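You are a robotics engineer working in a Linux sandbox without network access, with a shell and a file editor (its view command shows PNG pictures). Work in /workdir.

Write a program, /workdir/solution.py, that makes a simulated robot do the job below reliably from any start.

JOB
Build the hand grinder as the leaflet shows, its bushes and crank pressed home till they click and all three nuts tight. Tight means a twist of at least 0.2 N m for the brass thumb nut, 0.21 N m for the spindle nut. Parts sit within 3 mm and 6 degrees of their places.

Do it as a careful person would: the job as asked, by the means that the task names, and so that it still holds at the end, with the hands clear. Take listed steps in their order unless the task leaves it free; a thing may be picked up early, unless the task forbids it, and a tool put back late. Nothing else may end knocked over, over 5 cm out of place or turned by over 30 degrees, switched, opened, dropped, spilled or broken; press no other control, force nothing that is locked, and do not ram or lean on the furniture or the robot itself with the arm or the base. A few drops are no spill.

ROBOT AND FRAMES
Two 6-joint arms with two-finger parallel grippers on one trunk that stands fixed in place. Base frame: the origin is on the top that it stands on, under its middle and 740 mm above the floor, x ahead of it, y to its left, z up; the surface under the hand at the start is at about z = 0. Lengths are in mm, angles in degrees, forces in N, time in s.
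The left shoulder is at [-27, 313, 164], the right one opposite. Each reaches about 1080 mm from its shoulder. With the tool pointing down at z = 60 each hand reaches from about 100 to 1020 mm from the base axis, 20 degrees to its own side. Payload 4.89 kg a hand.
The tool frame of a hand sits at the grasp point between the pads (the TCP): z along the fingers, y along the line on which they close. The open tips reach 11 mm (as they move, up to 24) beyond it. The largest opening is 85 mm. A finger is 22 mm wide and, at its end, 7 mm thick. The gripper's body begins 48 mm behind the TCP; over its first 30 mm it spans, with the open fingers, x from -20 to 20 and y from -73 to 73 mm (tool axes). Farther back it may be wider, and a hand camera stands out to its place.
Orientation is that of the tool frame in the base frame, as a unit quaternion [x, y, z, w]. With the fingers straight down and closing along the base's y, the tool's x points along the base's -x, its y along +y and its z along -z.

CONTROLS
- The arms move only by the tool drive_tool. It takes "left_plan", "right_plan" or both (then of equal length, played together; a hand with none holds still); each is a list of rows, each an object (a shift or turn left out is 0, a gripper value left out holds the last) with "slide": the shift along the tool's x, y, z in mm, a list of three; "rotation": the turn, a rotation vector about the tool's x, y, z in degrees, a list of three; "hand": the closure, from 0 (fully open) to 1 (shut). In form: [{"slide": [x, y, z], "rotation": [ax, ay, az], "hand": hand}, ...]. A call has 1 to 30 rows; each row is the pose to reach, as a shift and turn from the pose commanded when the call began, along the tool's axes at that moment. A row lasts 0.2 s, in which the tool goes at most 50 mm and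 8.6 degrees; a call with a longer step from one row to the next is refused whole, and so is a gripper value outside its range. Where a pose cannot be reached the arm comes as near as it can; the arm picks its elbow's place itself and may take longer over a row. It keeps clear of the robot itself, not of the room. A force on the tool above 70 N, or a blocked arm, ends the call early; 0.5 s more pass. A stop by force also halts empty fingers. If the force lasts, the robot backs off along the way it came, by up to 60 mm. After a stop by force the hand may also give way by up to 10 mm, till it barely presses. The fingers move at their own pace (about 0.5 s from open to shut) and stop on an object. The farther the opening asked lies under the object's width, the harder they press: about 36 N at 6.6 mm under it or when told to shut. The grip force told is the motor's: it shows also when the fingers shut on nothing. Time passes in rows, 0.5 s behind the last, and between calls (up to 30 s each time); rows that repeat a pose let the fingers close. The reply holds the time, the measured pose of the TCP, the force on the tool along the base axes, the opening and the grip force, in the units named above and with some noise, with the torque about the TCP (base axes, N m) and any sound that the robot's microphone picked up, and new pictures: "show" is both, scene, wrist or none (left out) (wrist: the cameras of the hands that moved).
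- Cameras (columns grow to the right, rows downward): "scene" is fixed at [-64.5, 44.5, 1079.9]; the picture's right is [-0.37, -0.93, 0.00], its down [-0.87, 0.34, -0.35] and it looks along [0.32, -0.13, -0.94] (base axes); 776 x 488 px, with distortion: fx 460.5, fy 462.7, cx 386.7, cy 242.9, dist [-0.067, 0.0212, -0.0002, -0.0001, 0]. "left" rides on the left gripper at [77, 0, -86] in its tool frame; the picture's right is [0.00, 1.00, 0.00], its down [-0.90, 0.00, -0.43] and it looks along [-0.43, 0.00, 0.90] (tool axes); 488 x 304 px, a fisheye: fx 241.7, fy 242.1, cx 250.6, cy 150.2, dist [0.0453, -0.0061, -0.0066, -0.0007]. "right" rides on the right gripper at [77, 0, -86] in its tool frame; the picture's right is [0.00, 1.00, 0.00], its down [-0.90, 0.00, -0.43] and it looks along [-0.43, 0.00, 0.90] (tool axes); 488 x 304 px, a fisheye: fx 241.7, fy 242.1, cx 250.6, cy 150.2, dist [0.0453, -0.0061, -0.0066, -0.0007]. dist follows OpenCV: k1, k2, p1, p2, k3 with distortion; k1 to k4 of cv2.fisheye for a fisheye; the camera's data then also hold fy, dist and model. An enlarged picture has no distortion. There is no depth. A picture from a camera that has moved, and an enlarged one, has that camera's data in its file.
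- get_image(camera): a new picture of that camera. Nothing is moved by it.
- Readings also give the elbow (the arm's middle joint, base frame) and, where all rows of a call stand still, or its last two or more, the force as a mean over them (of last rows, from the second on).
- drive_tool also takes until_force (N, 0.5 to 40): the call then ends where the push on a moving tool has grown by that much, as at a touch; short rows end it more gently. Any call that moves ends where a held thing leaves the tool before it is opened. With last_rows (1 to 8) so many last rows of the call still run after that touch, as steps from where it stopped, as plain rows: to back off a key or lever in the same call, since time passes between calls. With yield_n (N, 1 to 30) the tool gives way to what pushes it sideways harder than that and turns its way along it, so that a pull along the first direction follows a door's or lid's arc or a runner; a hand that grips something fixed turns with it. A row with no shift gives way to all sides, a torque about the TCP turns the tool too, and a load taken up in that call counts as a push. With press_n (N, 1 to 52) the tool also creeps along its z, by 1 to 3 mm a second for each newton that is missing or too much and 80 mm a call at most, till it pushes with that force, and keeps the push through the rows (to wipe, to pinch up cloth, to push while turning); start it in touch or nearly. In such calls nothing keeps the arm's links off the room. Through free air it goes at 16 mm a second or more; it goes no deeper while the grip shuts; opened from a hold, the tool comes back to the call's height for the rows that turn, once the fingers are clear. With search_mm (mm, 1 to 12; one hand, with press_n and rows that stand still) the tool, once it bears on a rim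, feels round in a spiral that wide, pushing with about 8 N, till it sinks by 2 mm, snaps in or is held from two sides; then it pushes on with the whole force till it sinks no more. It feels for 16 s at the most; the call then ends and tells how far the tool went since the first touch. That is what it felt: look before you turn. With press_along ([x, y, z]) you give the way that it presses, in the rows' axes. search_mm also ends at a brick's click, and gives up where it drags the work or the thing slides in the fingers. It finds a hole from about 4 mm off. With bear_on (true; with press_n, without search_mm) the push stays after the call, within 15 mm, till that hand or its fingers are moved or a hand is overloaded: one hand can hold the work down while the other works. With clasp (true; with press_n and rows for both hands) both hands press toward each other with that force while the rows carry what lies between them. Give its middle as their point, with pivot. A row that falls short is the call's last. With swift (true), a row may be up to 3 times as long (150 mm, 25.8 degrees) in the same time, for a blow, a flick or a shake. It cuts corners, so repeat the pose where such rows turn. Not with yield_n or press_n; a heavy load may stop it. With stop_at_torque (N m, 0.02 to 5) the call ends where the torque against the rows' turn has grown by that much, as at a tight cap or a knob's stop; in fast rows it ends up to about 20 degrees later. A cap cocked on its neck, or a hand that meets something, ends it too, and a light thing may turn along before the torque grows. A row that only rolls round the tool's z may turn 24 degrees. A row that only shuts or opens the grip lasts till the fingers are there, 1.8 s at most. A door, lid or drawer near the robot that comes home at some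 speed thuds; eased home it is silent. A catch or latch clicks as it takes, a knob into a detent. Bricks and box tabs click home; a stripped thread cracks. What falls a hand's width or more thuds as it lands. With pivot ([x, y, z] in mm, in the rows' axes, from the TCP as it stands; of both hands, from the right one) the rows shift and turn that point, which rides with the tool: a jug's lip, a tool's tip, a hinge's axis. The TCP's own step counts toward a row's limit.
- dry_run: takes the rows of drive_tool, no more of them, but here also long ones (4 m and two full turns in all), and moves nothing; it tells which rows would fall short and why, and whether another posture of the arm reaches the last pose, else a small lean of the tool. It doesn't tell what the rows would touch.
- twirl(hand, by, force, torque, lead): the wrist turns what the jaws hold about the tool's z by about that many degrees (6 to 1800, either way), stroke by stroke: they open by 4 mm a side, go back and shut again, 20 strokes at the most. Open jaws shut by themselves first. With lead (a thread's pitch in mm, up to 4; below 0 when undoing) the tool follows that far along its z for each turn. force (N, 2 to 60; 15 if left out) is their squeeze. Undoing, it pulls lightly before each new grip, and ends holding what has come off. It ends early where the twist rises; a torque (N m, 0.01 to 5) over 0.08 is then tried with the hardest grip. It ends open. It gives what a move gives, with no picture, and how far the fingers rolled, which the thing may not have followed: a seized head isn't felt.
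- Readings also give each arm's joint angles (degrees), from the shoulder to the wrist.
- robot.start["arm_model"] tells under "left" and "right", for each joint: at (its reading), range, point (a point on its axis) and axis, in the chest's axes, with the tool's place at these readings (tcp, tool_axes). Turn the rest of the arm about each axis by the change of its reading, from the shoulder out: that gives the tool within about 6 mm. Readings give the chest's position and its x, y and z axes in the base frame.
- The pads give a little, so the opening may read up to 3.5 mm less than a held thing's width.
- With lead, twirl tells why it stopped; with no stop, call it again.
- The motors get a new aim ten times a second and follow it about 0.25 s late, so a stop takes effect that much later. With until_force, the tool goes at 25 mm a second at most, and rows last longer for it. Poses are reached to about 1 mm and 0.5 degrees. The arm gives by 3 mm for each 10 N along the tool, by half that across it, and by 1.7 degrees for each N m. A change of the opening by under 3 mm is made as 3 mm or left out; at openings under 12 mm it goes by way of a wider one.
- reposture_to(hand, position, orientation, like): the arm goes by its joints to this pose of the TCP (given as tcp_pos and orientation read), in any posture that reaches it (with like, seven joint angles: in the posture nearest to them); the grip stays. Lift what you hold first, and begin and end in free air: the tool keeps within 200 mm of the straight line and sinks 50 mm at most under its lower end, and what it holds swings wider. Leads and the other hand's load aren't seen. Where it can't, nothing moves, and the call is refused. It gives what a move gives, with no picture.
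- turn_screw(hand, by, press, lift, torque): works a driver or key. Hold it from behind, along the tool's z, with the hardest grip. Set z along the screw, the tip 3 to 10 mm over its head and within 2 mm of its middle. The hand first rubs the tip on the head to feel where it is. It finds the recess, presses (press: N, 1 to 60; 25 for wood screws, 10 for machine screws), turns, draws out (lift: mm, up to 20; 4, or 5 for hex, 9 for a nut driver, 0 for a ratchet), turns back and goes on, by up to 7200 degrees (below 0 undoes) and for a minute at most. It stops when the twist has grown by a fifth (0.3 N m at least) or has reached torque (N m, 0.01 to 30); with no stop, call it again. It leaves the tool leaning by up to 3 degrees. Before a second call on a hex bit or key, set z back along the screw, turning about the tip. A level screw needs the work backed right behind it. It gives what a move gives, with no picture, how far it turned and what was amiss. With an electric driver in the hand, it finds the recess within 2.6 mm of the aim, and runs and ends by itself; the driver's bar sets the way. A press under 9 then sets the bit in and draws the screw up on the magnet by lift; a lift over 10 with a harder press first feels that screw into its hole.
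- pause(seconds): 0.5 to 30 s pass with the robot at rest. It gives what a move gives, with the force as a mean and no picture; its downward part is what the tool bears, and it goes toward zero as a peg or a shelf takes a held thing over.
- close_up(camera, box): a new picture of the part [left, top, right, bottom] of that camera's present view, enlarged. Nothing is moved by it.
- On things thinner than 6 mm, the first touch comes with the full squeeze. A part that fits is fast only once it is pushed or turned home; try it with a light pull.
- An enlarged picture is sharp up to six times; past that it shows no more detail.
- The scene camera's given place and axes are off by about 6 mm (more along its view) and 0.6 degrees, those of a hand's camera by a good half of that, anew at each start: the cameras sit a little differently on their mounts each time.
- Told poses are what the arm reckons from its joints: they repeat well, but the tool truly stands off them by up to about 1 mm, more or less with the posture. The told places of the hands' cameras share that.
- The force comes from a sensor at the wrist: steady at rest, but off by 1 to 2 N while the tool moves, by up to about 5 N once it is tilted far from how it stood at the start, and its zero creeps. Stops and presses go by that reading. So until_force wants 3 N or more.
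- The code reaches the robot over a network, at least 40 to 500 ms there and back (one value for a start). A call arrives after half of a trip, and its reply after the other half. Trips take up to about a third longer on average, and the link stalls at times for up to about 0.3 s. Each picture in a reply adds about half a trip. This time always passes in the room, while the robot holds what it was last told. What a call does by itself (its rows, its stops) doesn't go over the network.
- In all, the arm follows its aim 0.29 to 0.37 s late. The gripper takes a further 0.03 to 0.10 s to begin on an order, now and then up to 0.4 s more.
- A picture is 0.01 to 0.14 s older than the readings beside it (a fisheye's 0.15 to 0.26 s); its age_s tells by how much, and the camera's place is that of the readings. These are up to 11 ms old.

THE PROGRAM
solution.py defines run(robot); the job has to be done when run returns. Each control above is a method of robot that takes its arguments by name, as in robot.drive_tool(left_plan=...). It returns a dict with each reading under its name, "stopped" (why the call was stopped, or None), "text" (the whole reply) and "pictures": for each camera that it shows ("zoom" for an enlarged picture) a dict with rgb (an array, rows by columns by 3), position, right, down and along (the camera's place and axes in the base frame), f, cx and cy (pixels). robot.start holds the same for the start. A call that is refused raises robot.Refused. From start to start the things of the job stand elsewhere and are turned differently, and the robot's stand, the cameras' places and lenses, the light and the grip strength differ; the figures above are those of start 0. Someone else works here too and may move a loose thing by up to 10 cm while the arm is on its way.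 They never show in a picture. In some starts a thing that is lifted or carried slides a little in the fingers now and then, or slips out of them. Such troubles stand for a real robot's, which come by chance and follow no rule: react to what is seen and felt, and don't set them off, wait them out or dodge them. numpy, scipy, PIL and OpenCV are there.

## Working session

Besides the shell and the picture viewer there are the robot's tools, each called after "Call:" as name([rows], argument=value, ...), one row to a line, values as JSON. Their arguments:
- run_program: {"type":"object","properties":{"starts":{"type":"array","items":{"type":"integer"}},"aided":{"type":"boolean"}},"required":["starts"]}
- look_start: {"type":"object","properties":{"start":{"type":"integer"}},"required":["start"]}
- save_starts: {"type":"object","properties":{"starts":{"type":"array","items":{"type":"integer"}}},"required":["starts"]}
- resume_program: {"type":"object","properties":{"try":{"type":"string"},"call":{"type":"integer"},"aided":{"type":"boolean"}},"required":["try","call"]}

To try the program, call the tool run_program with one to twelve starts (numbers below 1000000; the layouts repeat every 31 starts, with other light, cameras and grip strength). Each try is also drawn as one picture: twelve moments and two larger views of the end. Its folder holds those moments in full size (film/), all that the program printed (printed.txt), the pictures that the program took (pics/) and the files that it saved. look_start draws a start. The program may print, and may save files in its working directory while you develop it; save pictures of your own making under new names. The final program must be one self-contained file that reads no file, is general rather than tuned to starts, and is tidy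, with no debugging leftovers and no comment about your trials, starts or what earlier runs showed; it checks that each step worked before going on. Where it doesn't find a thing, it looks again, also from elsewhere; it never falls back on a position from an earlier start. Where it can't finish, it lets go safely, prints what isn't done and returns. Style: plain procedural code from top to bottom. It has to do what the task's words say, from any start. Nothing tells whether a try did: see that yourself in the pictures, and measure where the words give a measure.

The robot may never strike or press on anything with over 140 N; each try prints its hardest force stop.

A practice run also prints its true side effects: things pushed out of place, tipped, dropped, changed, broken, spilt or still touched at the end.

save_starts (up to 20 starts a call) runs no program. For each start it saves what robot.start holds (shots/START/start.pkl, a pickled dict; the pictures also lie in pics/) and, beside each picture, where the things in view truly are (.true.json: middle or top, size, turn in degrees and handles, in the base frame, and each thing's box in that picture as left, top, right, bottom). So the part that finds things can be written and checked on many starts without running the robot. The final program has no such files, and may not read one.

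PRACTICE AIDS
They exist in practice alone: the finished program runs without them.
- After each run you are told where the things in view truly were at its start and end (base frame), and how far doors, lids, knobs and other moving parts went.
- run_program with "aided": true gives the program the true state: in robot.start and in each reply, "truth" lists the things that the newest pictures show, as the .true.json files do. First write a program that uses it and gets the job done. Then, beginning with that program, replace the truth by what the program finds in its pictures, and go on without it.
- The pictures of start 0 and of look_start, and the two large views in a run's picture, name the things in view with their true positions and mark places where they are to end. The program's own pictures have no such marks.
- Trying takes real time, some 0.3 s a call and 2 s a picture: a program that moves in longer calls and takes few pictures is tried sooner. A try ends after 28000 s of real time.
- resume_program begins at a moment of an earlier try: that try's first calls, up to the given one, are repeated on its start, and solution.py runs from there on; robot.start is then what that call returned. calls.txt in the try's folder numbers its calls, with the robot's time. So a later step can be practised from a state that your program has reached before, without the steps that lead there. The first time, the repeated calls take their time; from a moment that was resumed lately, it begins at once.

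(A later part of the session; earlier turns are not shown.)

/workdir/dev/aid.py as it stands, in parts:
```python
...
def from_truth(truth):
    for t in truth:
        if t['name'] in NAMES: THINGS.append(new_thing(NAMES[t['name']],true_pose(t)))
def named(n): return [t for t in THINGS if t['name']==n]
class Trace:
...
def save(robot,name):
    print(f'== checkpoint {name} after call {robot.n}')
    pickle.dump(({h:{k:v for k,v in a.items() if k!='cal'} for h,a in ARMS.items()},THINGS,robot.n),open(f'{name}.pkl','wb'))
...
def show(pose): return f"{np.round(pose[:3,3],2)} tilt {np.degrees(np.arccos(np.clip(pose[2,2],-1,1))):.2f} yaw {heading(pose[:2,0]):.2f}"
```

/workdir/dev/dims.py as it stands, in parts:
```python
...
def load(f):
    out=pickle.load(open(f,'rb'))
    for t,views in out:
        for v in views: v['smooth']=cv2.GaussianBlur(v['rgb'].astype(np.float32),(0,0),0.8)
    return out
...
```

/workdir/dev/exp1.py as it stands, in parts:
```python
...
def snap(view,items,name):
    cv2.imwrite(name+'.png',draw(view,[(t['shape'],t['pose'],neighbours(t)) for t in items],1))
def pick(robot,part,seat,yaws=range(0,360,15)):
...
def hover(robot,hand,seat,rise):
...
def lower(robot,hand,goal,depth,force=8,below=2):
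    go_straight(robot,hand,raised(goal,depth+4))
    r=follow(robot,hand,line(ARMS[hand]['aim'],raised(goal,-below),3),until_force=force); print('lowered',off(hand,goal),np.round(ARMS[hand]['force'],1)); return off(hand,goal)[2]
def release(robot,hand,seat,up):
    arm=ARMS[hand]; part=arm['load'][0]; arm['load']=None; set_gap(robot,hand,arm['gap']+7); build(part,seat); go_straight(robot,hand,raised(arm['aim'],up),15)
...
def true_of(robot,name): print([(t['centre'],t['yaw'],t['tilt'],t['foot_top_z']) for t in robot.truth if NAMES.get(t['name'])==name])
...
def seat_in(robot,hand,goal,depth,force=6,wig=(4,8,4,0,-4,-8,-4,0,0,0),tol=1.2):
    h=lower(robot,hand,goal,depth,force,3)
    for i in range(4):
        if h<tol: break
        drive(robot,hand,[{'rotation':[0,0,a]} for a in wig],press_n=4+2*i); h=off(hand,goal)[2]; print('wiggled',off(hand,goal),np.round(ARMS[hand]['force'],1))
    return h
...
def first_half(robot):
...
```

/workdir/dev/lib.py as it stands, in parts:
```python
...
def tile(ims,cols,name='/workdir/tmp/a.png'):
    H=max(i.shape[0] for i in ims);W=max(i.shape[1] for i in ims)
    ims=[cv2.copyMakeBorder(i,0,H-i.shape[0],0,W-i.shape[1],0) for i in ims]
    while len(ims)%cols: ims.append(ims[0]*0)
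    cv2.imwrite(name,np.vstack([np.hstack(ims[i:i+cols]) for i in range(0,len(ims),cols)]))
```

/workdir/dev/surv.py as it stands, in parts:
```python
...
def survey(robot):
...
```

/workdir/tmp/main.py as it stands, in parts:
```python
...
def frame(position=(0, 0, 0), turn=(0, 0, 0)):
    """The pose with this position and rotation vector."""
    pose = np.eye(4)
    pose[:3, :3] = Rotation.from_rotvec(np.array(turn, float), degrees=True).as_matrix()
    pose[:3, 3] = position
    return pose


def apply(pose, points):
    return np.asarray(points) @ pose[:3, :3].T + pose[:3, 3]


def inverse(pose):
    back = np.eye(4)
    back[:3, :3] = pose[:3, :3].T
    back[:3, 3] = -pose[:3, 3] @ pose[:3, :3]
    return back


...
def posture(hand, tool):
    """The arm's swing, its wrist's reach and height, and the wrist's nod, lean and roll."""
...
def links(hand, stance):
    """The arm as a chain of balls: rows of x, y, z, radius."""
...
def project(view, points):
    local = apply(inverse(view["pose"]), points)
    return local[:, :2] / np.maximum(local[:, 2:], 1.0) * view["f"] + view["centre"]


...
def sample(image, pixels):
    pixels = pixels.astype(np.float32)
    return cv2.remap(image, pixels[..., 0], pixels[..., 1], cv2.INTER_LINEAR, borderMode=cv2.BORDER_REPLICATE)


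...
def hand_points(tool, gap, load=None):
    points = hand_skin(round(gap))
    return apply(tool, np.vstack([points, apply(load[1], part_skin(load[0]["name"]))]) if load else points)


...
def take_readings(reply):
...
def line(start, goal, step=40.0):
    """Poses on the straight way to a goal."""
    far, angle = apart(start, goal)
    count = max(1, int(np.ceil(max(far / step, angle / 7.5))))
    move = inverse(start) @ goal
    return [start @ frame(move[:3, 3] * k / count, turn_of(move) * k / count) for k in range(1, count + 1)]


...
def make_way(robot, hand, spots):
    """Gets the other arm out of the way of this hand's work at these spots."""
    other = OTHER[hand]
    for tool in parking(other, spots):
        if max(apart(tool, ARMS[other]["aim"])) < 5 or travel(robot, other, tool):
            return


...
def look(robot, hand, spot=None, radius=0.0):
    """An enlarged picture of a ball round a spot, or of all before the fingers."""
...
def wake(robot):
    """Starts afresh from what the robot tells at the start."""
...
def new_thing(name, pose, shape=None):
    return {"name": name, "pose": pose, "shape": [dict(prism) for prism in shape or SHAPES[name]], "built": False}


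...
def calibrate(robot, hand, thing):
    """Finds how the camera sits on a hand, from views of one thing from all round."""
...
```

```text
  #63 drive_tool {} t=38.3 p=[564.2, -314.1, 338.8] F=[0.1, -0.5, -0.3] T=[0.02, -0.01, 0.01] gap=85.3 g=0.0 ['the right wrist leant on something, up to 12 N', 'hardest press of base, trunk or arm so far: 75 N', 'stops so far: 6']
  #65 get_image {'camera': 'right'} t=None p=None F=None T=None gap=None g=None ['taken']
  #67 drive_tool {} t=40.2 p=[418.9, -330.8, 338.3] F=[0.4, -0.7, -0.1] T=[0.06, 0.02, 0.0] gap=85.3 g=0.1 ['hardest press of base, trunk or arm so far: 75 N', 'stops so far: 6']
  #69 get_image {'camera': 'right'} t=None p=None F=None T=None gap=None g=None ['taken']
  #71 drive_tool {} t=42.4 p=[256.3, -361.0, 338.7] F=[0.6, -1.0, 0.3] T=[0.12, 0.06, -0.03] gap=85.3 g=0.1 ['hardest press of base, trunk or arm so far: 75 N', 'stops so far: 6']
  #73 get_image {'camera': 'right'} t=None p=None F=None T=None gap=None g=None ['taken']
  #75 drive_tool {} t=45.2 p=[279.3, 797.6, 337.7] F=[-1.2, 0.2, 0.6] T=[0.01, -0.21, 0.04] gap=85.3 g=0.1 ['hardest press of base, trunk or arm so far: 75 N', 'stops so far: 6']
  #77 get_image {'camera': 'left'} t=None p=None F=None T=None gap=None g=None ['taken']
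  #79 drive_tool {} t=47.6 p=[479.7, 796.9, 337.3] F=[-0.9, 1.1, 0.9] T=[-0.13, -0.18, 0.07] gap=85.3 g=0.0 ['hardest press of base, trunk or arm so far: 75 N', 'stops so far: 6']
  #81 get_image {'camera': 'left'} t=None p=None F=None T=None gap=None g=None ['taken']
  #83 drive_tool {} t=50.1 p=[536.6, 772.2, 337.6] F=[-0.7, 0.8, 0.5] T=[-0.06, -0.13, 0.05] gap=85.3 g=0.1 ['the left wrist leant on something, up to 42 N', 'hardest press of base, trunk or arm so far: 75 N', 'stops so far: 7', 'stopped in row 4 (left hand): the arm was blocked (hand on something outside); the commanded pose is now the measured one']
  #85 drive_tool {} t=52.2 p=[538.9, 760.1, 336.5] F=[-0.5, 0.7, 1.0] T=[-0.04, -0.13, 0.06] gap=85.3 g=0.1 ['the left wrist leant on something, up to 69 N', 'hardest press of base, trunk or arm so far: 75 N', 'stops so far: 8', 'stopped in row 4 (left hand): the arm was blocked (hand on something outside); the commanded pose is now the measured one']
  #87 drive_tool {} t=55.5 p=[563.7, 886.2, 338.1] F=[0.2, 1.1, -0.4] T=[-0.13, 0.06, -0.03] gap=85.3 g=0.0 ['hardest press of base, trunk or arm so far: 75 N', 'stops so far: 8']
  #89 get_image {'camera': 'left'} t=None p=None F=None T=None gap=None g=None ['taken']
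19 18 ['hand crank', 'spindle nut']

start 8: the program ran to its end; ended at 51 s after 66 calls; force stops 0; side effects: none; picture: runs/023_start8/film.png
truly, at the start (base frame, mm): grinder bed middle [257.0, -15.0, 49.0], turned -13.0 degrees; drive gear middle [539.0, 340.0, 46.0], turned -54.0 degrees; double gear middle [291.0, 293.0, 34.0], turned 83.0 degrees; pinion spindle middle [308.0, 191.0, 56.0], turned 35.0 degrees; spacer pillar middle [378.0, -168.0, 50.0], turned -92.0 degrees; spacer pillar middle [375.0, -223.0, 50.0], turned -92.0 degrees; bridge bar middle [442.0, 44.0, 5.0], turned -82.0 degrees; steel flange middle [132.0, 154.0, 4.0], turned 174.0 degrees; small grindstone middle [268.0, -399.0, 8.0], turned 34.0 degrees; steel flange middle [494.0, -321.0, 4.0], turned -144.0 degrees; tool rest middle [128.0, -125.0, 42.0], turned 179.0 degrees; bronze bush middle [152.0, 97.0, 11.0], turned 18.0 degrees; bronze bush middle [162.0, 274.0, 11.0], turned -35.0 degrees; bronze bush middle [315.0, 425.0, 11.0], turned -24.0 degrees; brass thumb nut middle [227.0, 93.0, 7.0], turned -117.0 degrees; brass thumb nut middle [72.0, -162.0, 7.0], turned 72.0 degrees
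truly, at the end (base frame, mm): grinder bed middle [257.0, -15.0, 49.0], turned -13.0 degrees; drive gear middle [539.0, 340.0, 46.0], turned -54.0 degrees; double gear middle [291.0, 293.0, 34.0], turned 83.0 degrees; pinion spindle middle [308.0, 191.0, 56.0], turned 35.0 degrees; spacer pillar middle [378.0, -168.0, 50.0], turned -92.0 degrees; spacer pillar middle [375.0, -223.0, 50.0], turned -92.0 degrees; bridge bar middle [442.0, 44.0, 5.0], turned -82.0 degrees; steel flange middle [132.0, 154.0, 4.0], turned 174.0 degrees; small grindstone middle [268.0, -399.0, 8.0], turned 34.0 degrees; steel flange middle [494.0, -321.0, 4.0], turned -144.0 degrees; bronze bush middle [152.0, 97.0, 11.0], turned 18.0 degrees; bronze bush middle [162.0, 274.0, 11.0], turned -35.0 degrees; bronze bush middle [315.0, 425.0, 11.0], turned -24.0 degrees; brass thumb nut middle [227.0, 93.0, 7.0], turned -117.0 degrees; spindle nut middle [248.0, -284.0, 8.0], turned -162.0 degrees; hand crank middle [370.0, -357.0, 50.0], turned 88.0 degrees
 so far: 39 N', 'stops so far: 2']
  #32 drive_tool {} t=26.1 p=[218.2, -269.3, 338.3] F=[-0.6, 1.0, 0.0] T=[-0.1, -0.09, 0.0] gap=85.1 g=0.0 ['hardest press of base, trunk or arm so far: 39 N', 'stops so far: 2']
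  #34 get_image {'camera': 'right'} t=None p=None F=None T=None gap=None g=None ['taken']
  #36 drive_tool {} t=28.7 p=[373.3, -285.1, 338.1] F=[-0.5, 0.5, -0.1] T=[-0.04, -0.08, -0.02] gap=85.1 g=0.1 ['hardest press of base, trunk or arm so far: 39 N', 'stops so far: 2']
  #38 get_image {'camera': 'right'} t=None p=None F=None T=None gap=None g=None ['taken']
  #40 drive_tool {} t=31.3 p=[515.4, -285.3, 338.3] F=[0.2, 0.4, 0.1] T=[-0.04, 0.02, 0.02] gap=85.1 g=0.1 ['hardest press of base, trunk or arm so far: 39 N', 'stops so far: 2']
  #42 get_image {'camera': 'right'} t=None p=None F=None T=None gap=None g=None ['taken']
  #44 drive_tool {} t=34.7 p=[173.4, 313.4, 338.5] F=[-2.2, -1.7, 0.4] T=[0.21, -0.31, -0.15] gap=85.1 g=0.1 ['hardest press of base, trunk or arm so far: 39 N', 'stops so far: 2']
  #46 get_image {'camera': 'left'} t=None p=None F=None T=None gap=None g=None ['taken']
  #48 drive_tool {} t=37.8 p=[374.1, 314.1, 337.9] F=[-2.4, -2.3, 0.1] T=[0.3, -0.33, -0.17] gap=85.1 g=0.1 ['hardest press of base, trunk or arm so far: 39 N', 'stops so far: 2']
  #50 get_image {'camera': 'left'} t=None p=None F=None T=None gap=None g=None ['taken']
  #52 drive_tool {} t=40.4 p=[515.9, 314.4, 337.8] F=[-1.6, -1.0, -0.5] T=[0.17, -0.23, -0.08] gap=85.1 g=0.0 ['hardest press of base, trunk or arm so far: 39 N', 'stops so far: 2']
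  #54 get_image {'camera': 'left'} t=None p=None F=None T=None gap=None g=None ['taken']
  #56 drive_tool {} t=43.8 p=[470.6, -569.5, 337.7] F=[0.8, 1.2, -0.2] T=[-0.13, 0.1, 0.03] gap=85.1 g=0.0 ['hardest press of base, trunk or arm so far: 39 N', 'stops so far: 2']
  #58 get_image {'camera': 'right'} t=None p=None F=None T=None gap=None g=None ['taken']
  #60 drive_tool {} t=46.9 p=[373.4, -585.5, 338.3] F=[0.3, 1.0, 0.0] T=[-0.09, 0.04, 0.02] gap=85.1 g=0.0 ['hardest press of base, trunk or arm so far: 39 N', 'stops so far: 2']
  #62 get_image {'camera': 'right'} t=None p=None F=None T=None gap=None g=None ['taken']
  #64 drive_tool {} t=49.9 p=[255.4, -538.9, 338.4] F=[0.0, 0.6, 0.6] T=[-0.08, -0.03, 0.01] gap=85.1 g=0.1 ['hardest press of base, trunk or arm so far: 39 N', 'stops so far: 2']
  #66 get_image {'camera': 'right'} t=None p=None F=None T=None gap=None g=None ['taken']
16 16 ['hand crank', 'spindle nut']

start 9: the program ran to its end; ended at 53 s after 74 calls; force stops 0; side effects: none; picture: runs/023_start9/film.png
truly, at the start (base frame, mm): grinder bed middle [282.0, -39.0, 49.0], turned -96.0 degrees; drive gear middle [151.0, 198.0, 46.0], turned -94.0 degrees; double gear middle [289.0, 392.0, 34.0], turned 170.0 degrees; pinion spindle middle [365.0, 461.0, 56.0], turned -93.0 degrees; spacer pillar middle [430.0, -170.0, 50.0], turned -91.0 degrees; spacer pillar middle [429.0, -225.0, 50.0], turned -91.0 degrees; bridge bar middle [393.0, 28.0, 5.0], turned 85.0 degrees; steel flange middle [251.0, -370.0, 4.0], turned 158.0 degrees; small grindstone middle [293.0, -474.0, 8.0], turned -140.0 degrees; steel flange middle [224.0, -232.0, 4.0], turned 84.0 degrees; tool rest middle [259.0, -301.0, 42.0], turned 177.0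 degrees; bronze bush middle [258.0, 280.0, 11.0], turned -51.0 degrees; bronze bush middle [253.0, 213.0, 11.0], turned -40.0 degrees; bronze bush middle [284.0, 151.0, 11.0], turned -94.0 degrees; brass thumb nut middle [175.0, 70.0, 7.0], turned -73.0 degrees; brass thumb nut middle [622.0, -272.0, 7.0], turned 114.0 degrees
truly, at the end (base frame, mm): grinder bed middle [282.0, -39.0, 49.0], turned -96.0 degrees; drive gear middle [151.0, 198.0, 46.0], turned -94.0 degrees; double gear middle [289.0, 392.0, 34.0], turned 170.0 degrees; pinion spindle middle [365.0, 461.0, 56.0], turned -93.0 degrees; spacer pillar middle [430.0, -170.0, 50.0], turned -91.0 degrees; spacer pillar middle [429.0, -225.0, 50.0], turned -91.0 degrees; bridge bar middle [393.0, 28.0, 5.0], turned 85.0 degrees; steel flange middle [251.0, -370.0, 4.0], turned 158.0 degrees; small grindstone middle [293.0, -474.0, 8.0], turned -140.0 degrees; steel flange middle [224.0, -232.0, 4.0], turned 84.0 degrees; tool rest middle [259.0, -301.0, 42.0], turned 177.0 degrees; bronze bush middle [258.0, 280.0, 11.0], turned -51.0 degrees; bronze bush middle [253.0, 213.0, 11.0], turned -40.0 degrees; bronze bush middle [284.0, 151.0, 11.0], turned -94.0 degrees; brass thumb nut middle [175.0, 70.0, 7.0], turned -73.0 degrees; brass thumb nut middle [622.0, -272.0, 7.0], turned 114.0 degrees
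2, -286.1, 337.9] F=[-1.2, 0.9, 1.7] T=[-0.25, -0.17, -0.06] gap=85.1 g=0.1 ['hardest press of base, trunk or arm so far: 57 N', 'stops so far: 5']
  #44 get_image {'camera': 'right'} t=None p=None F=None T=None gap=None g=None ['taken']
  #46 drive_tool {} t=33.3 p=[516.4, -285.6, 337.9] F=[-0.4, 0.6, 2.0] T=[-0.2, -0.05, -0.05] gap=85.1 g=0.0 ['hardest press of base, trunk or arm so far: 57 N', 'stops so far: 5']
  #48 get_image {'camera': 'right'} t=None p=None F=None T=None gap=None g=None ['taken']
  #50 drive_tool {} t=36.4 p=[607.4, 570.1, 339.1] F=[0.6, 0.4, 0.6] T=[-0.03, 0.03, -0.02] gap=85.1 g=0.1 ['hardest press of base, trunk or arm so far: 57 N', 'stops so far: 5']
  #51 drive_tool {} t=37.5 p=[609.6, 569.5, 339.2] F=[0.8, 0.0, 0.0] T=[-0.02, 0.07, -0.04] gap=85.1 g=0.2 ['hardest press of base, trunk or arm so far: 57 N', 'stops so far: 5']
  #53 get_image {'camera': 'left'} t=None p=None F=None T=None gap=None g=None ['taken']
  #55 drive_tool {} t=39.8 p=[455.9, 538.7, 338.5] F=[1.0, -0.5, 0.6] T=[0.07, 0.11, -0.09] gap=85.1 g=0.0 ['hardest press of base, trunk or arm so far: 57 N', 'stops so far: 5']
  #57 get_image {'camera': 'left'} t=None p=None F=None T=None gap=None g=None ['taken']
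  #59 drive_tool {} t=42.5 p=[280.5, 496.3, 339.1] F=[1.4, -0.2, 0.6] T=[0.03, 0.16, -0.07] gap=85.1 g=0.2 ['hardest press of base, trunk or arm so far: 57 N', 'stops so far: 5']
  #60 drive_tool {} t=43.6 p=[279.7, 497.0, 339.1] F=[0.9, 0.0, 0.9] T=[0.01, 0.08, -0.05] gap=85.1 g=0.1 ['hardest press of base, trunk or arm so far: 57 N', 'stops so far: 5']
  #62 get_image {'camera': 'left'} t=None p=None F=None T=None gap=None g=None ['taken']
  #64 drive_tool {} t=46.9 p=[471.0, -569.5, 337.7] F=[0.2, 1.8, 1.4] T=[-0.32, 0.07, -0.05] gap=85.1 g=0.0 ['hardest press of base, trunk or arm so far: 57 N', 'stops so far: 5']
  #66 get_image {'camera': 'right'} t=None p=None F=None T=None gap=None g=None ['taken']
  #68 drive_tool {} t=49.7 p=[374.2, -585.9, 338.2] F=[0.0, 0.8, 1.7] T=[-0.2, -0.03, 0.0] gap=85.1 g=0.0 ['hardest press of base, trunk or arm so far: 57 N', 'stops so far: 5']
  #70 get_image {'camera': 'right'} t=None p=None F=None T=None gap=None g=None ['taken']
  #72 drive_tool {} t=52.4 p=[255.5, -538.8, 338.4] F=[0.0, -0.1, 1.5] T=[-0.07, -0.07, 0.03] gap=85.1 g=0.0 ['hardest press of base, trunk or arm so far: 57 N', 'stops so far: 5']
  #74 get_image {'camera': 'right'} t=None p=None F=None T=None gap=None g=None ['taken']
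16 17 ['hand crank']
```

```bash
cd /workdir; grep -h "leant\|blocked" runs/023_start*/printed.txt | sed 's/.*p=\(\[[^]]*\]\).*up to \([0-9]*\) N.*/\1 \2/' | cut -c1-60 | tr '\n' ';'; echo; python3 - <<'E'
import sys; sys.path.insert(0,'/workdir/dev')
from lib import *
ims=[]
for n in (0,3,6,7):
    s=pickle.load(open(f'runs/023_start{n}/survey.pkl','rb'))
    X,Y=np.meshgrid(np.arange(900,-150,-2.),np.arange(950,-950,-2.),indexing='ij')
    P=np.stack([X,Y,0*X],-1).reshape(-1,3); best=np.full(len(P),9e9); out=np.zeros((len(P),3),np.uint8)
    for v in s['views']:
        px=project(v,P); loc=apply(inverse(v['pose']),P)
        ok=(px>2).all(1)&(px<485).all(1)&(px[:,1]<280)&(loc[:,2]>50)
        d=np.hypot(*(P[:,:2]-v['pose'][:2,3]).T); ok&=d<best
        out[ok]=v['rgb'][px[ok,1].round().astype(int),px[ok,0].round().astype(int)]; best[ok]=d[ok]
    im=out.reshape(*X.shape,3)[:,:,::-1].copy()
    for x in (0,600,700,800): cv2.line(im,(0,(900-x)//2),(950,(900-x)//2),(0,0,255),1)
    ims.append(im)
tile(ims,2)
E
```

```text
[563.9, 43.0, 339.0] 404;[550.2, -773.2, 338.9] 74;[538.6, -771.8, 337.8] 47;[578.0, -770.1, 339.7] 44;[582.8, -763.2, 338.5] 41;[566.6, -884.9, 338.0] 16;[587.2, -746.7, 338.1] 135;[592.9, -722.1, 338.3] 36;[566.6, 125.8, 340.2] 48;[583.0, 143.7, 340.1] 38;[587.9, 128.2, 338.9] 47;[602.4, 154.4, 338.3] 34;[589.7, 139.4, 334.6] 38;[606.4, -229.1, 339.6] 65;[600.5, -224.2, 341.7] 81;[587.4, 745.8, 339.2] 75;[605.8, 718.5, 338.8] 82;[564.5, 886.0, 338.5] 27;[619.7, 230.1, 340.4] 89;[619.5, 230.1, 340.5] 71;[609.1, 269.1, 337.8] 11;[604.2, -228.8, 342.1] 258;[600.0, -223.7, 342.9] 49;[608.7, 670.6, 339.0] 47;[603.8, 674.1, 339.9] 53;[536.2, -112.0, 340.5] 169;[547.1, -117.8, 341.3] 33;[546.6, -117.8, 342.5] 49;[545.9, -117.5, 342.8] 92;[563.6, -14.2, 337.8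] 10;[612.8, -278.8, 339.5] 51;[610.8, -279.4, 339.4] 62;[564.2, -314.1, 338.8] 12;[536.6, 772.2, 337.6] 42;[538.9, 760.1, 336.5] 69;[585.6, 115.2, 340.5] 86;[585.3, 113.4, 341.2] 55;[609.4, 31.5, 337.5] 13;[554.6, 115.6, 340.9] 71;[565.4, 121.5, 342.2] 59;[552.6, 121.3, 343.1] 40;[566.6, 136.3, 341.6] 46;[567.0, 136.6, 341.1] 53;[608.1, 269.9, 338.7] 13;
```

View /workdir/tmp/a.png

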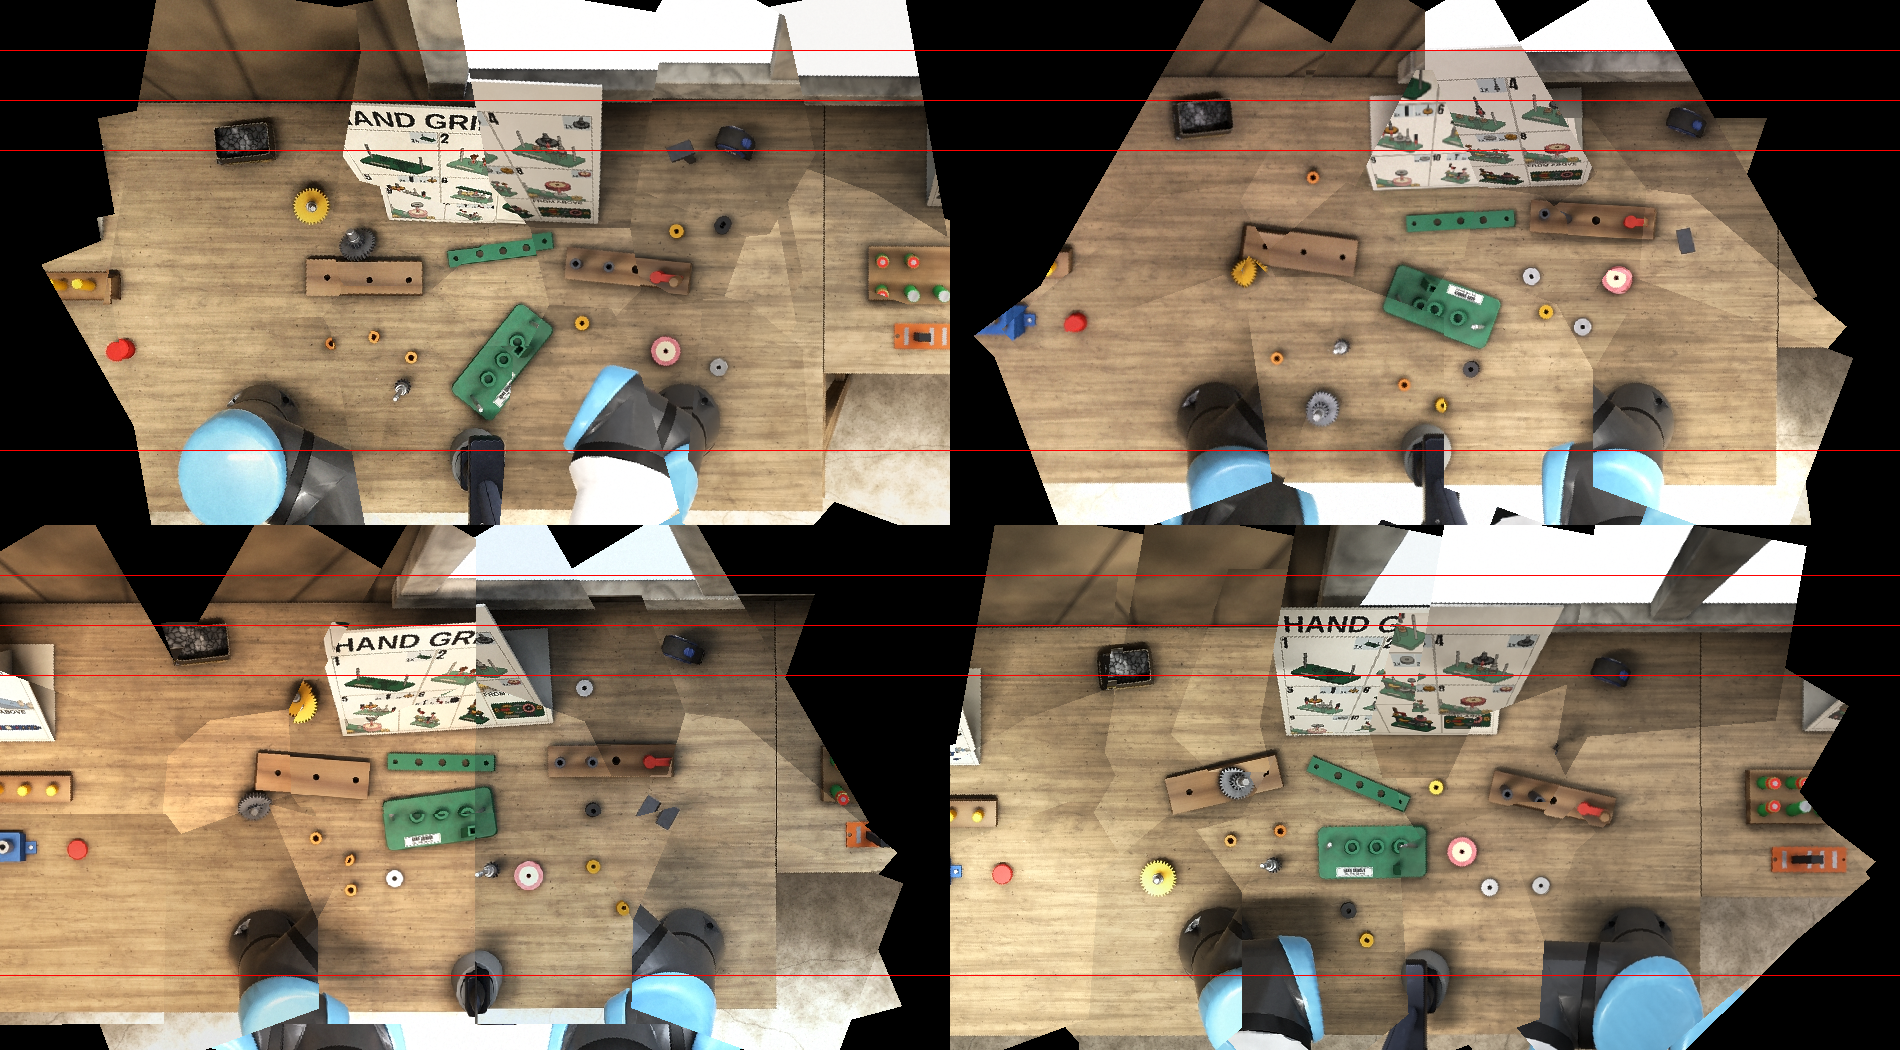

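```bash
cd /workdir; python3 - <<'E'
import sys; sys.path.insert(0,'/workdir/dev')
from lib import *
import matplotlib; matplotlib.use('Agg'); import matplotlib.pyplot as plt
fig,ax=plt.subplots(10,2,figsize=(14,12))
for n in range(10):
    s=pickle.load(open(f'runs/023_start{n}/survey.pkl','rb')); o=[]
    for v in s['views']:
        b=links(v['hand'],posture(v['hand'],v['tool'])); k=(b[:,0]+b[:,3]).argmax()
        hp=hand_points(v['tool'],85)
        if max(b[k,0]+b[k,3],hp[:,0].max())>640: o.append((int(b[k,0]+b[k,3]),int(b[k,1]),int(b[k,2]),int(hp[:,0].max())))
    print(n,o)
    for j,xs in enumerate((np.arange(600,830,2.),np.arange(-220,10,2.))):
        X,Y=np.meshgrid(xs,np.arange(-1300,1300,4.),indexing='ij'); P=np.stack([X,Y,0*X],-1).reshape(-1,3)
        num=np.zeros(len(xs)-2); den=num.copy()
        for v in s['views']:
            v['smooth']=cv2.GaussianBlur(v['rgb'].astype(np.float32),(0,0),.8)
            px=project(v,P); ok=((px>2).all(1)&(px<485).all(1)&(px[:,1]<280)&(apply(inverse(v['pose']),P)[:,2]>50)).reshape(X.shape)
            im=np.log(sample(v['smooth'],px.reshape(*X.shape,2))+20)
            g=np.linalg.norm(im[2:]-im[:-2],axis=2); ok=ok[2:]&ok[:-2]
            num+=(np.minimum(g,.4)*ok).sum(1); den+=ok.sum(1)
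        ax[n,j].plot(xs[1:-1],num/(den+50)); ax[n,j].grid()
plt.tight_layout(); plt.savefig('tmp/a.png',dpi=80)
E
```

```text
Traceback (most recent call last):
  File "<stdin>", line 3, in <module>
ModuleNotFoundError: No module named 'matplotlib'
```

View /workdir/tmp/a.png

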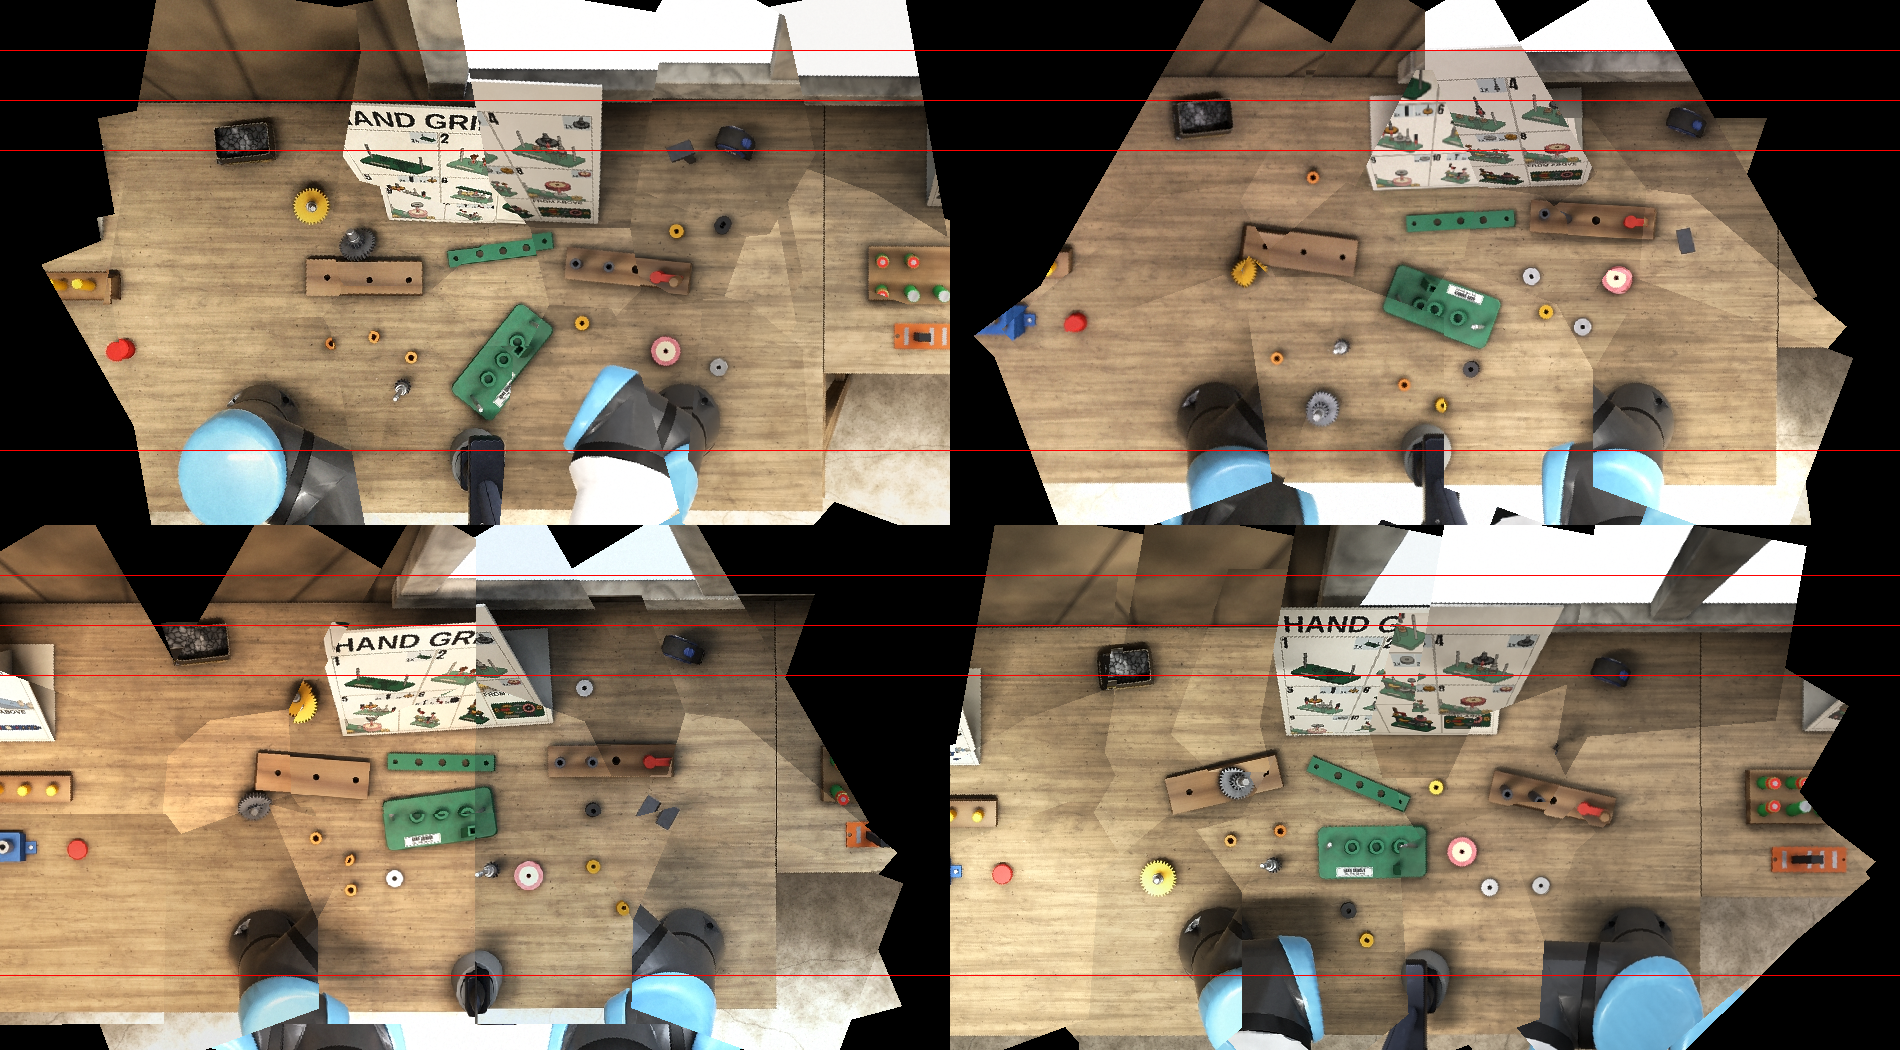

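```bash
cd /workdir; cat > dev/wall.py <<'E'
import sys; sys.path.insert(0,'/workdir/dev')
from lib import *
from scipy.signal import find_peaks
for n in range(10):
    s=pickle.load(open(f'runs/023_start{n}/survey.pkl','rb')); o=[]
    for v in s['views']:
        b=links(v['hand'],posture(v['hand'],v['tool'])); k=(b[:,0]+b[:,3]).argmax()
        hp=hand_points(v['tool'],85)
        if max(b[k,0]+b[k,3],hp[:,0].max())>660: o.append((int(b[k,0]+b[k,3]),int(b[k,1]),int(hp[:,0].max())))
    print(n,o)
    for j,xs in enumerate((np.arange(600,830,2.),np.arange(-220,10,2.))):
        X,Y=np.meshgrid(xs,np.arange(-1300,1300,4.),indexing='ij'); P=np.stack([X,Y,0*X],-1).reshape(-1,3)
        num=np.zeros(len(xs)-2); den=num.copy()
        for v in s['views']:
            v['smooth']=cv2.GaussianBlur(v['rgb'].astype(np.float32),(0,0),.8)
            px=project(v,P); ok=((px>2).all(1)&(px<485).all(1)&(px[:,1]<280)&(apply(inverse(v['pose']),P)[:,2]>50)).reshape(X.shape)
            im=np.log(sample(v['smooth'],px.reshape(*X.shape,2))+20)
            g=np.linalg.norm(im[2:]-im[:-2],axis=2); ok=ok[2:]&ok[:-2]
            num+=(np.minimum(g,.4)*ok).sum(1); den+=ok.sum(1)
        y=num/(den+50); p,q=find_peaks(y,prominence=.015); print('    ',[(int(xs[k+1]),round(float(y[k]),2),round(float(a),2)) for k,a in zip(p,q['prominences'])])
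E
python3 dev/wall.py
```

```text
0 []
     [(660, 0.12, 0.04), (694, 0.2, 0.12), (702, 0.19, 0.06), (722, 0.09, 0.02), (734, 0.14, 0.08), (748, 0.11, 0.02), (762, 0.11, 0.05), (774, 0.09, 0.05)]
     [(-202, 0.06, 0.02), (-124, 0.12, 0.08), (-60, 0.07, 0.02)]
1 [(707, -65, 701)]
     [(632, 0.13, 0.06), (664, 0.13, 0.03), (714, 0.12, 0.03), (728, 0.1, 0.02), (738, 0.11, 0.02), (746, 0.26, 0.18), (754, 0.17, 0.03), (770, 0.11, 0.04), (794, 0.12, 0.07), (814, 0.11, 0.05)]
     [(-164, 0.06, 0.02), (-74, 0.16, 0.11)]
2 []
     [(634, 0.11, 0.04), (666, 0.11, 0.02), (714, 0.1, 0.03), (748, 0.23, 0.17), (754, 0.19, 0.04), (768, 0.13, 0.07), (818, 0.07, 0.03)]
     [(-200, 0.04, 0.02), (-82, 0.11, 0.07), (-4, 0.09, 0.02)]
3 [(706, 366, 701), (708, -365, 702), (705, 665, 701), (706, -666, 701)]
     [(650, 0.12, 0.04), (710, 0.13, 0.04), (736, 0.17, 0.04), (746, 0.2, 0.13), (774, 0.08, 0.02), (800, 0.17, 0.12)]
     [(-208, 0.1, 0.04), (-182, 0.05, 0.02), (-132, 0.05, 0.02), (-66, 0.15, 0.1), (-28, 0.08, 0.02), (0, 0.1, 0.02)]
4 [(707, -63, 701)]
     [(634, 0.13, 0.04), (698, 0.11, 0.03), (748, 0.26, 0.21), (754, 0.22, 0.09), (792, 0.12, 0.07)]
     [(-182, 0.05, 0.02), (-70, 0.18, 0.14)]
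5 [(695, -281, 709), (705, -367, 701), (704, -665, 700)]
     [(632, 0.13, 0.05), (678, 0.11, 0.02), (716, 0.11, 0.03), (732, 0.17, 0.08), (750, 0.24, 0.16), (778, 0.11, 0.04), (794, 0.12, 0.07)]
     [(-166, 0.06, 0.02), (-68, 0.17, 0.12)]
6 [(708, 365, 702), (706, -364, 701), (706, 664, 701), (706, -664, 701), (707, 535, 701)]
     [(664, 0.13, 0.05), (700, 0.11, 0.02), (734, 0.19, 0.08), (750, 0.26, 0.18), (790, 0.17, 0.1)]
     [(-178, 0.07, 0.04), (-74, 0.14, 0.08), (-30, 0.08, 0.02)]
7 []
     [(648, 0.11, 0.02), (664, 0.12, 0.04), (688, 0.16, 0.05), (696, 0.23, 0.16), (702, 0.22, 0.04), (744, 0.16, 0.11)]
     [(-184, 0.06, 0.02), (-120, 0.15, 0.1), (-88, 0.08, 0.02), (-76, 0.08, 0.03), (-48, 0.07, 0.02)]
8 [(705, -65, 701)]
     [(628, 0.12, 0.03), (664, 0.11, 0.02), (672, 0.12, 0.02), (704, 0.13, 0.04), (746, 0.28, 0.2), (752, 0.26, 0.05), (782, 0.08, 0.02), (792, 0.12, 0.07), (822, 0.07, 0.02)]
     [(-192, 0.08, 0.03), (-72, 0.16, 0.1), (-6, 0.1, 0.02)]
9 [(707, 364, 701), (708, 663, 702)]
     [(622, 0.11, 0.02), (642, 0.11, 0.02), (662, 0.11, 0.02), (704, 0.14, 0.06), (752, 0.21, 0.14), (760, 0.2, 0.02), (786, 0.14, 0.05), (798, 0.14, 0.08)]
     [(-204, 0.05, 0.02), (-78, 0.11, 0.06), (-70, 0.1, 0.03), (-12, 0.11, 0.03)]
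```

```bash
cd /workdir; cat > solution.py <<'E'
import sys; sys.path.insert(0,'/workdir/dev')
from exp1 import *
def run(robot):
    robot=Trace(robot,0); wake(robot)
    from_truth(pickle.load(open('/workdir/runs/023_start4/survey.pkl','rb'))['truth'])
    THINGS.append(new_thing('crank',frame((439,-545,22),(0,0,-90))))
    THINGS.append(new_thing('wall',frame((800,0,0)),[bar(100,2000,0,1500,'pale')]))
    THINGS.append(new_thing('leaflet',frame((620,-215,0)),[bar(100-16*k,215,44*k,44*k+44,'pale') for k in range(6)]))
    bed=named('bed')[0]
    for hand in SIDE:
        make_way(robot,hand,[bed['pose'][:3,3]]); print(calibrate(robot,hand,bed),show(bed['pose']))
    save(robot,'cal')
    first_half(robot)
    hand,seat=pick(robot,named('drive gear')[0],frame((-46,0,20))); arm=ARMS[hand]; part=arm['load'][0]
    goal=hover(robot,hand,seat,35)
    seat_in(robot,hand,goal,17,8); release(robot,hand,seat,70); look(robot,hand); true_of(robot,'drive gear'); true_of(robot,'double gear'); true_of(robot,'pinion')
    save(robot,'drive'); robot.verbose=1
    hand,seat=pick(robot,named('bridge')[0],frame((0,0,70)),(0,180))
    goal=hover(robot,hand,seat,71); seat_in(robot,hand,goal,61,wig=(0,)*8); v=look(robot,hand); snap(v,[bed],'bridge'); release(robot,hand,seat,80); look(robot,hand); true_of(robot,'bridge')
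    save(robot,'bridge')
    for x in (-92,):
        hand,seat=pick(robot,named('thumb nut')[0],frame((x,0,80))); arm=ARMS[hand]
        goal=hover(robot,hand,seat,27); lower(robot,hand,goal,17,4); look(robot,hand); true_of(robot,'thumb nut'); save(robot,'nut')
        for i in range(3):
            r=robot.twirl(hand=hand,by=1800,force=15,torque=0.3,lead=1.25); take_readings(r); print(r['text']); look(robot,hand); true_of(robot,'thumb nut')
        arm['aim']=arm['tool']; arm['load'][0]['pose']=bed['pose']@seat
        release(robot,hand,seat,70)
    print('\n'*40)
E
```

```text
(no output)
```

Call:
run_program(starts=[4], aided=true)

```text
start 4: the program crashed; ended at 375 s after 281 calls; force stops 0; side effects: none; picture: runs/024_start4/film.png
truly, at the start (base frame, mm): grinder bed middle [205.0, -48.0, 49.0], turned 78.0 degrees; drive gear middle [163.0, 214.0, 46.0], turned 107.0 degrees; double gear middle [521.0, 187.0, 34.0], turned 11.0 degrees; pinion spindle middle [323.0, -90.0, 56.0], turned 98.0 degrees; spacer pillar middle [439.0, -375.0, 50.0], turned -90.0 degrees; spacer pillar middle [439.0, -430.0, 50.0], turned -90.0 degrees; bridge bar middle [460.0, -196.0, 5.0], turned 93.0 degrees; steel flange middle [356.0, -318.0, 4.0], turned -113.0 degrees; small grindstone middle [273.0, -560.0, 8.0], turned 142.0 degrees; steel flange middle [258.0, -240.0, 4.0], turned -29.0 degrees; tool rest middle [529.0, -535.0, 42.0], turned 176.0 degrees; bronze bush middle [316.0, 10.0, 11.0], turned 53.0 degrees; bronze bush middle [317.0, 161.0, 11.0], turned 6.0 degrees; bronze bush middle [174.0, 125.0, 11.0], turned -136.0 degrees; brass thumb nut middle [109.0, -274.0, 7.0], turned 71.0 degrees; brass thumb nut middle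 [589.0, -466.0, 7.0], turned 149.0 degrees
truly, at the end (base frame, mm): grinder bed middle [205.0, -48.0, 49.0], turned 78.0 degrees; drive gear middle [187.0, -91.0, 66.0], turned 33.0 degrees; double gear middle [195.0, -45.0, 49.0], turned -71.0 degrees; pinion spindle middle [206.0, -1.0, 76.0], turned 131.0 degrees; spacer pillar middle [177.0, -136.0, 43.0], turned -26.0 degrees; spacer pillar middle [215.0, 44.0, 43.0], turned 48.0 degrees; bridge bar middle [196.0, -46.0, 76.0], turned 78.0 degrees; steel flange middle [356.0, -318.0, 4.0], turned -113.0 degrees; small grindstone middle [273.0, -560.0, 8.0], turned 142.0 degrees; steel flange middle [258.0, -240.0, 4.0], turned -29.0 degrees; tool rest middle [529.0, -535.0, 42.0], turned 176.0 degrees; bronze bush middle [186.0, -91.0, 27.0], turned 18.0 degrees; bronze bush middle [205.0, -1.0, 27.0], turned -28.0 degrees; bronze bush middle [179.0, 129.0, 11.0], turned -134.0 degrees; brass thumb nut middle [109.0, -274.0, 7.0], turned 71.0 degrees; brass thumb nut middle [589.0, -466.0, 7.0], turned 149.0 degrees
[ 0.85  0.   75.13] [ 0.98  0.1  75.13] [-0.03 -0.15 -0.17] 0.84
lowered [ 0.21 -0.4  -0.3 ] [-1.1  1.5  3. ]
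[([187.0, -91.0, 66.0], 33.0, 0, [20.0, 112.0])]
[([195.0, -45.0, 49.0], -71.0, 3, [13.0, 85.0])]
[([206.0, -1.0, 76.0], 131.0, 0, [20.0, 131.0])]
== checkpoint drive after call 249
PICK bridge right 53 [-0.    0.   24.77] tilt 180.00 yaw 180.00 0.19
bridge from [ 460. -196.    0.] tilt 0.00 yaw 93.00 to [ 460.17 -195.83   -0.04] tilt 0.00 yaw 93.18 support 0.93
  #261 drive_tool {'until_force': 8} t=345.8 p=[460.3, -196.0, 39.2] F=[-0.2, 1.1, 0.0] T=[-0.17, -0.03, 0.02] gap=47.6 g=0.1 []
  #262 drive_tool {'until_force': 8} t=347.3 p=[460.2, -195.9, 25.0] F=[-0.8, 1.7, 0.1] T=[-0.24, -0.11, 0.01] gap=47.6 g=0.0 []
gap 31.9 [-0.7  1.7  0.2] gripped [-0.21 -0.62 25.03] [-0.53 -0.36 25.02] 0.94
bed [196.43 -46.01  -0.09] tilt 0.05 yaw 77.92 -> [196.44 -45.84  -0.06] tilt 0.05 yaw 78.25 0.79
held [-0.53 -0.36 25.02] [-0.49 -0.36 24.85] [ 0.    0.28 -0.  ] 0.89
  #271 drive_tool {'until_force': 6} t=360.9 p=[195.5, -46.6, 95.8] F=[-0.5, 1.5, -4.0] T=[-0.16, -0.08, 0.03] gap=31.9 g=41.4 []
  #272 drive_tool {'until_force': 6} t=362.0 p=[195.5, -46.5, 95.8] F=[-0.8, 1.0, -3.2] T=[-0.07, -0.11, 0.03] gap=31.9 g=41.7 ["stopped in row 2 (right hand): the force on the tool changed by as much as was asked; the commanded pose now lies on the row's line, as far along as t"]
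lowered [-0.61 -0.17  0.83] [-0.8  1.  -3.2]
[([196.0, -46.0, 76.0], 78.0, 0, [71.0, 81.0])]
== checkpoint bridge after call 276
PICK thumb nut left 49 [ 0.  0. 28.] tilt 180.00 yaw 30.00 0.92
no view
no view
Traceback (most recent call last):
  File "solution.py", line 22, in run
    hand,seat=pick(robot,named('thumb nut')[0],frame((x,0,80))); arm=ARMS[hand]
              ~~~~^^^^^^^^^^^^^^^^^^^^^^^^^^^^^^^^^^^^^^^^^^^^^
  File "/workdir/dev/exp1.py", line 20, in pick
    p0=part['pose']; s=measure(views,part,8,(4,4,.2,.01,.01,4 if name in GRIP_YAWS else .01))
                       ~~~~~~~^^^^^^^^^^^^^^^^^^^^^^^^^^^^^^^^^^^^^^^^^^^^^^^^^^^^^^^^^^^^^^^
  File "/workdir/tmp/main.py", line 755, in measure
    thing["pose"] = slide_to_edges(views[0], shape, thing["pose"], np.eye(3)[:2], reach, others)
                                   ~~~~~^^^
IndexError: list index out of range
```

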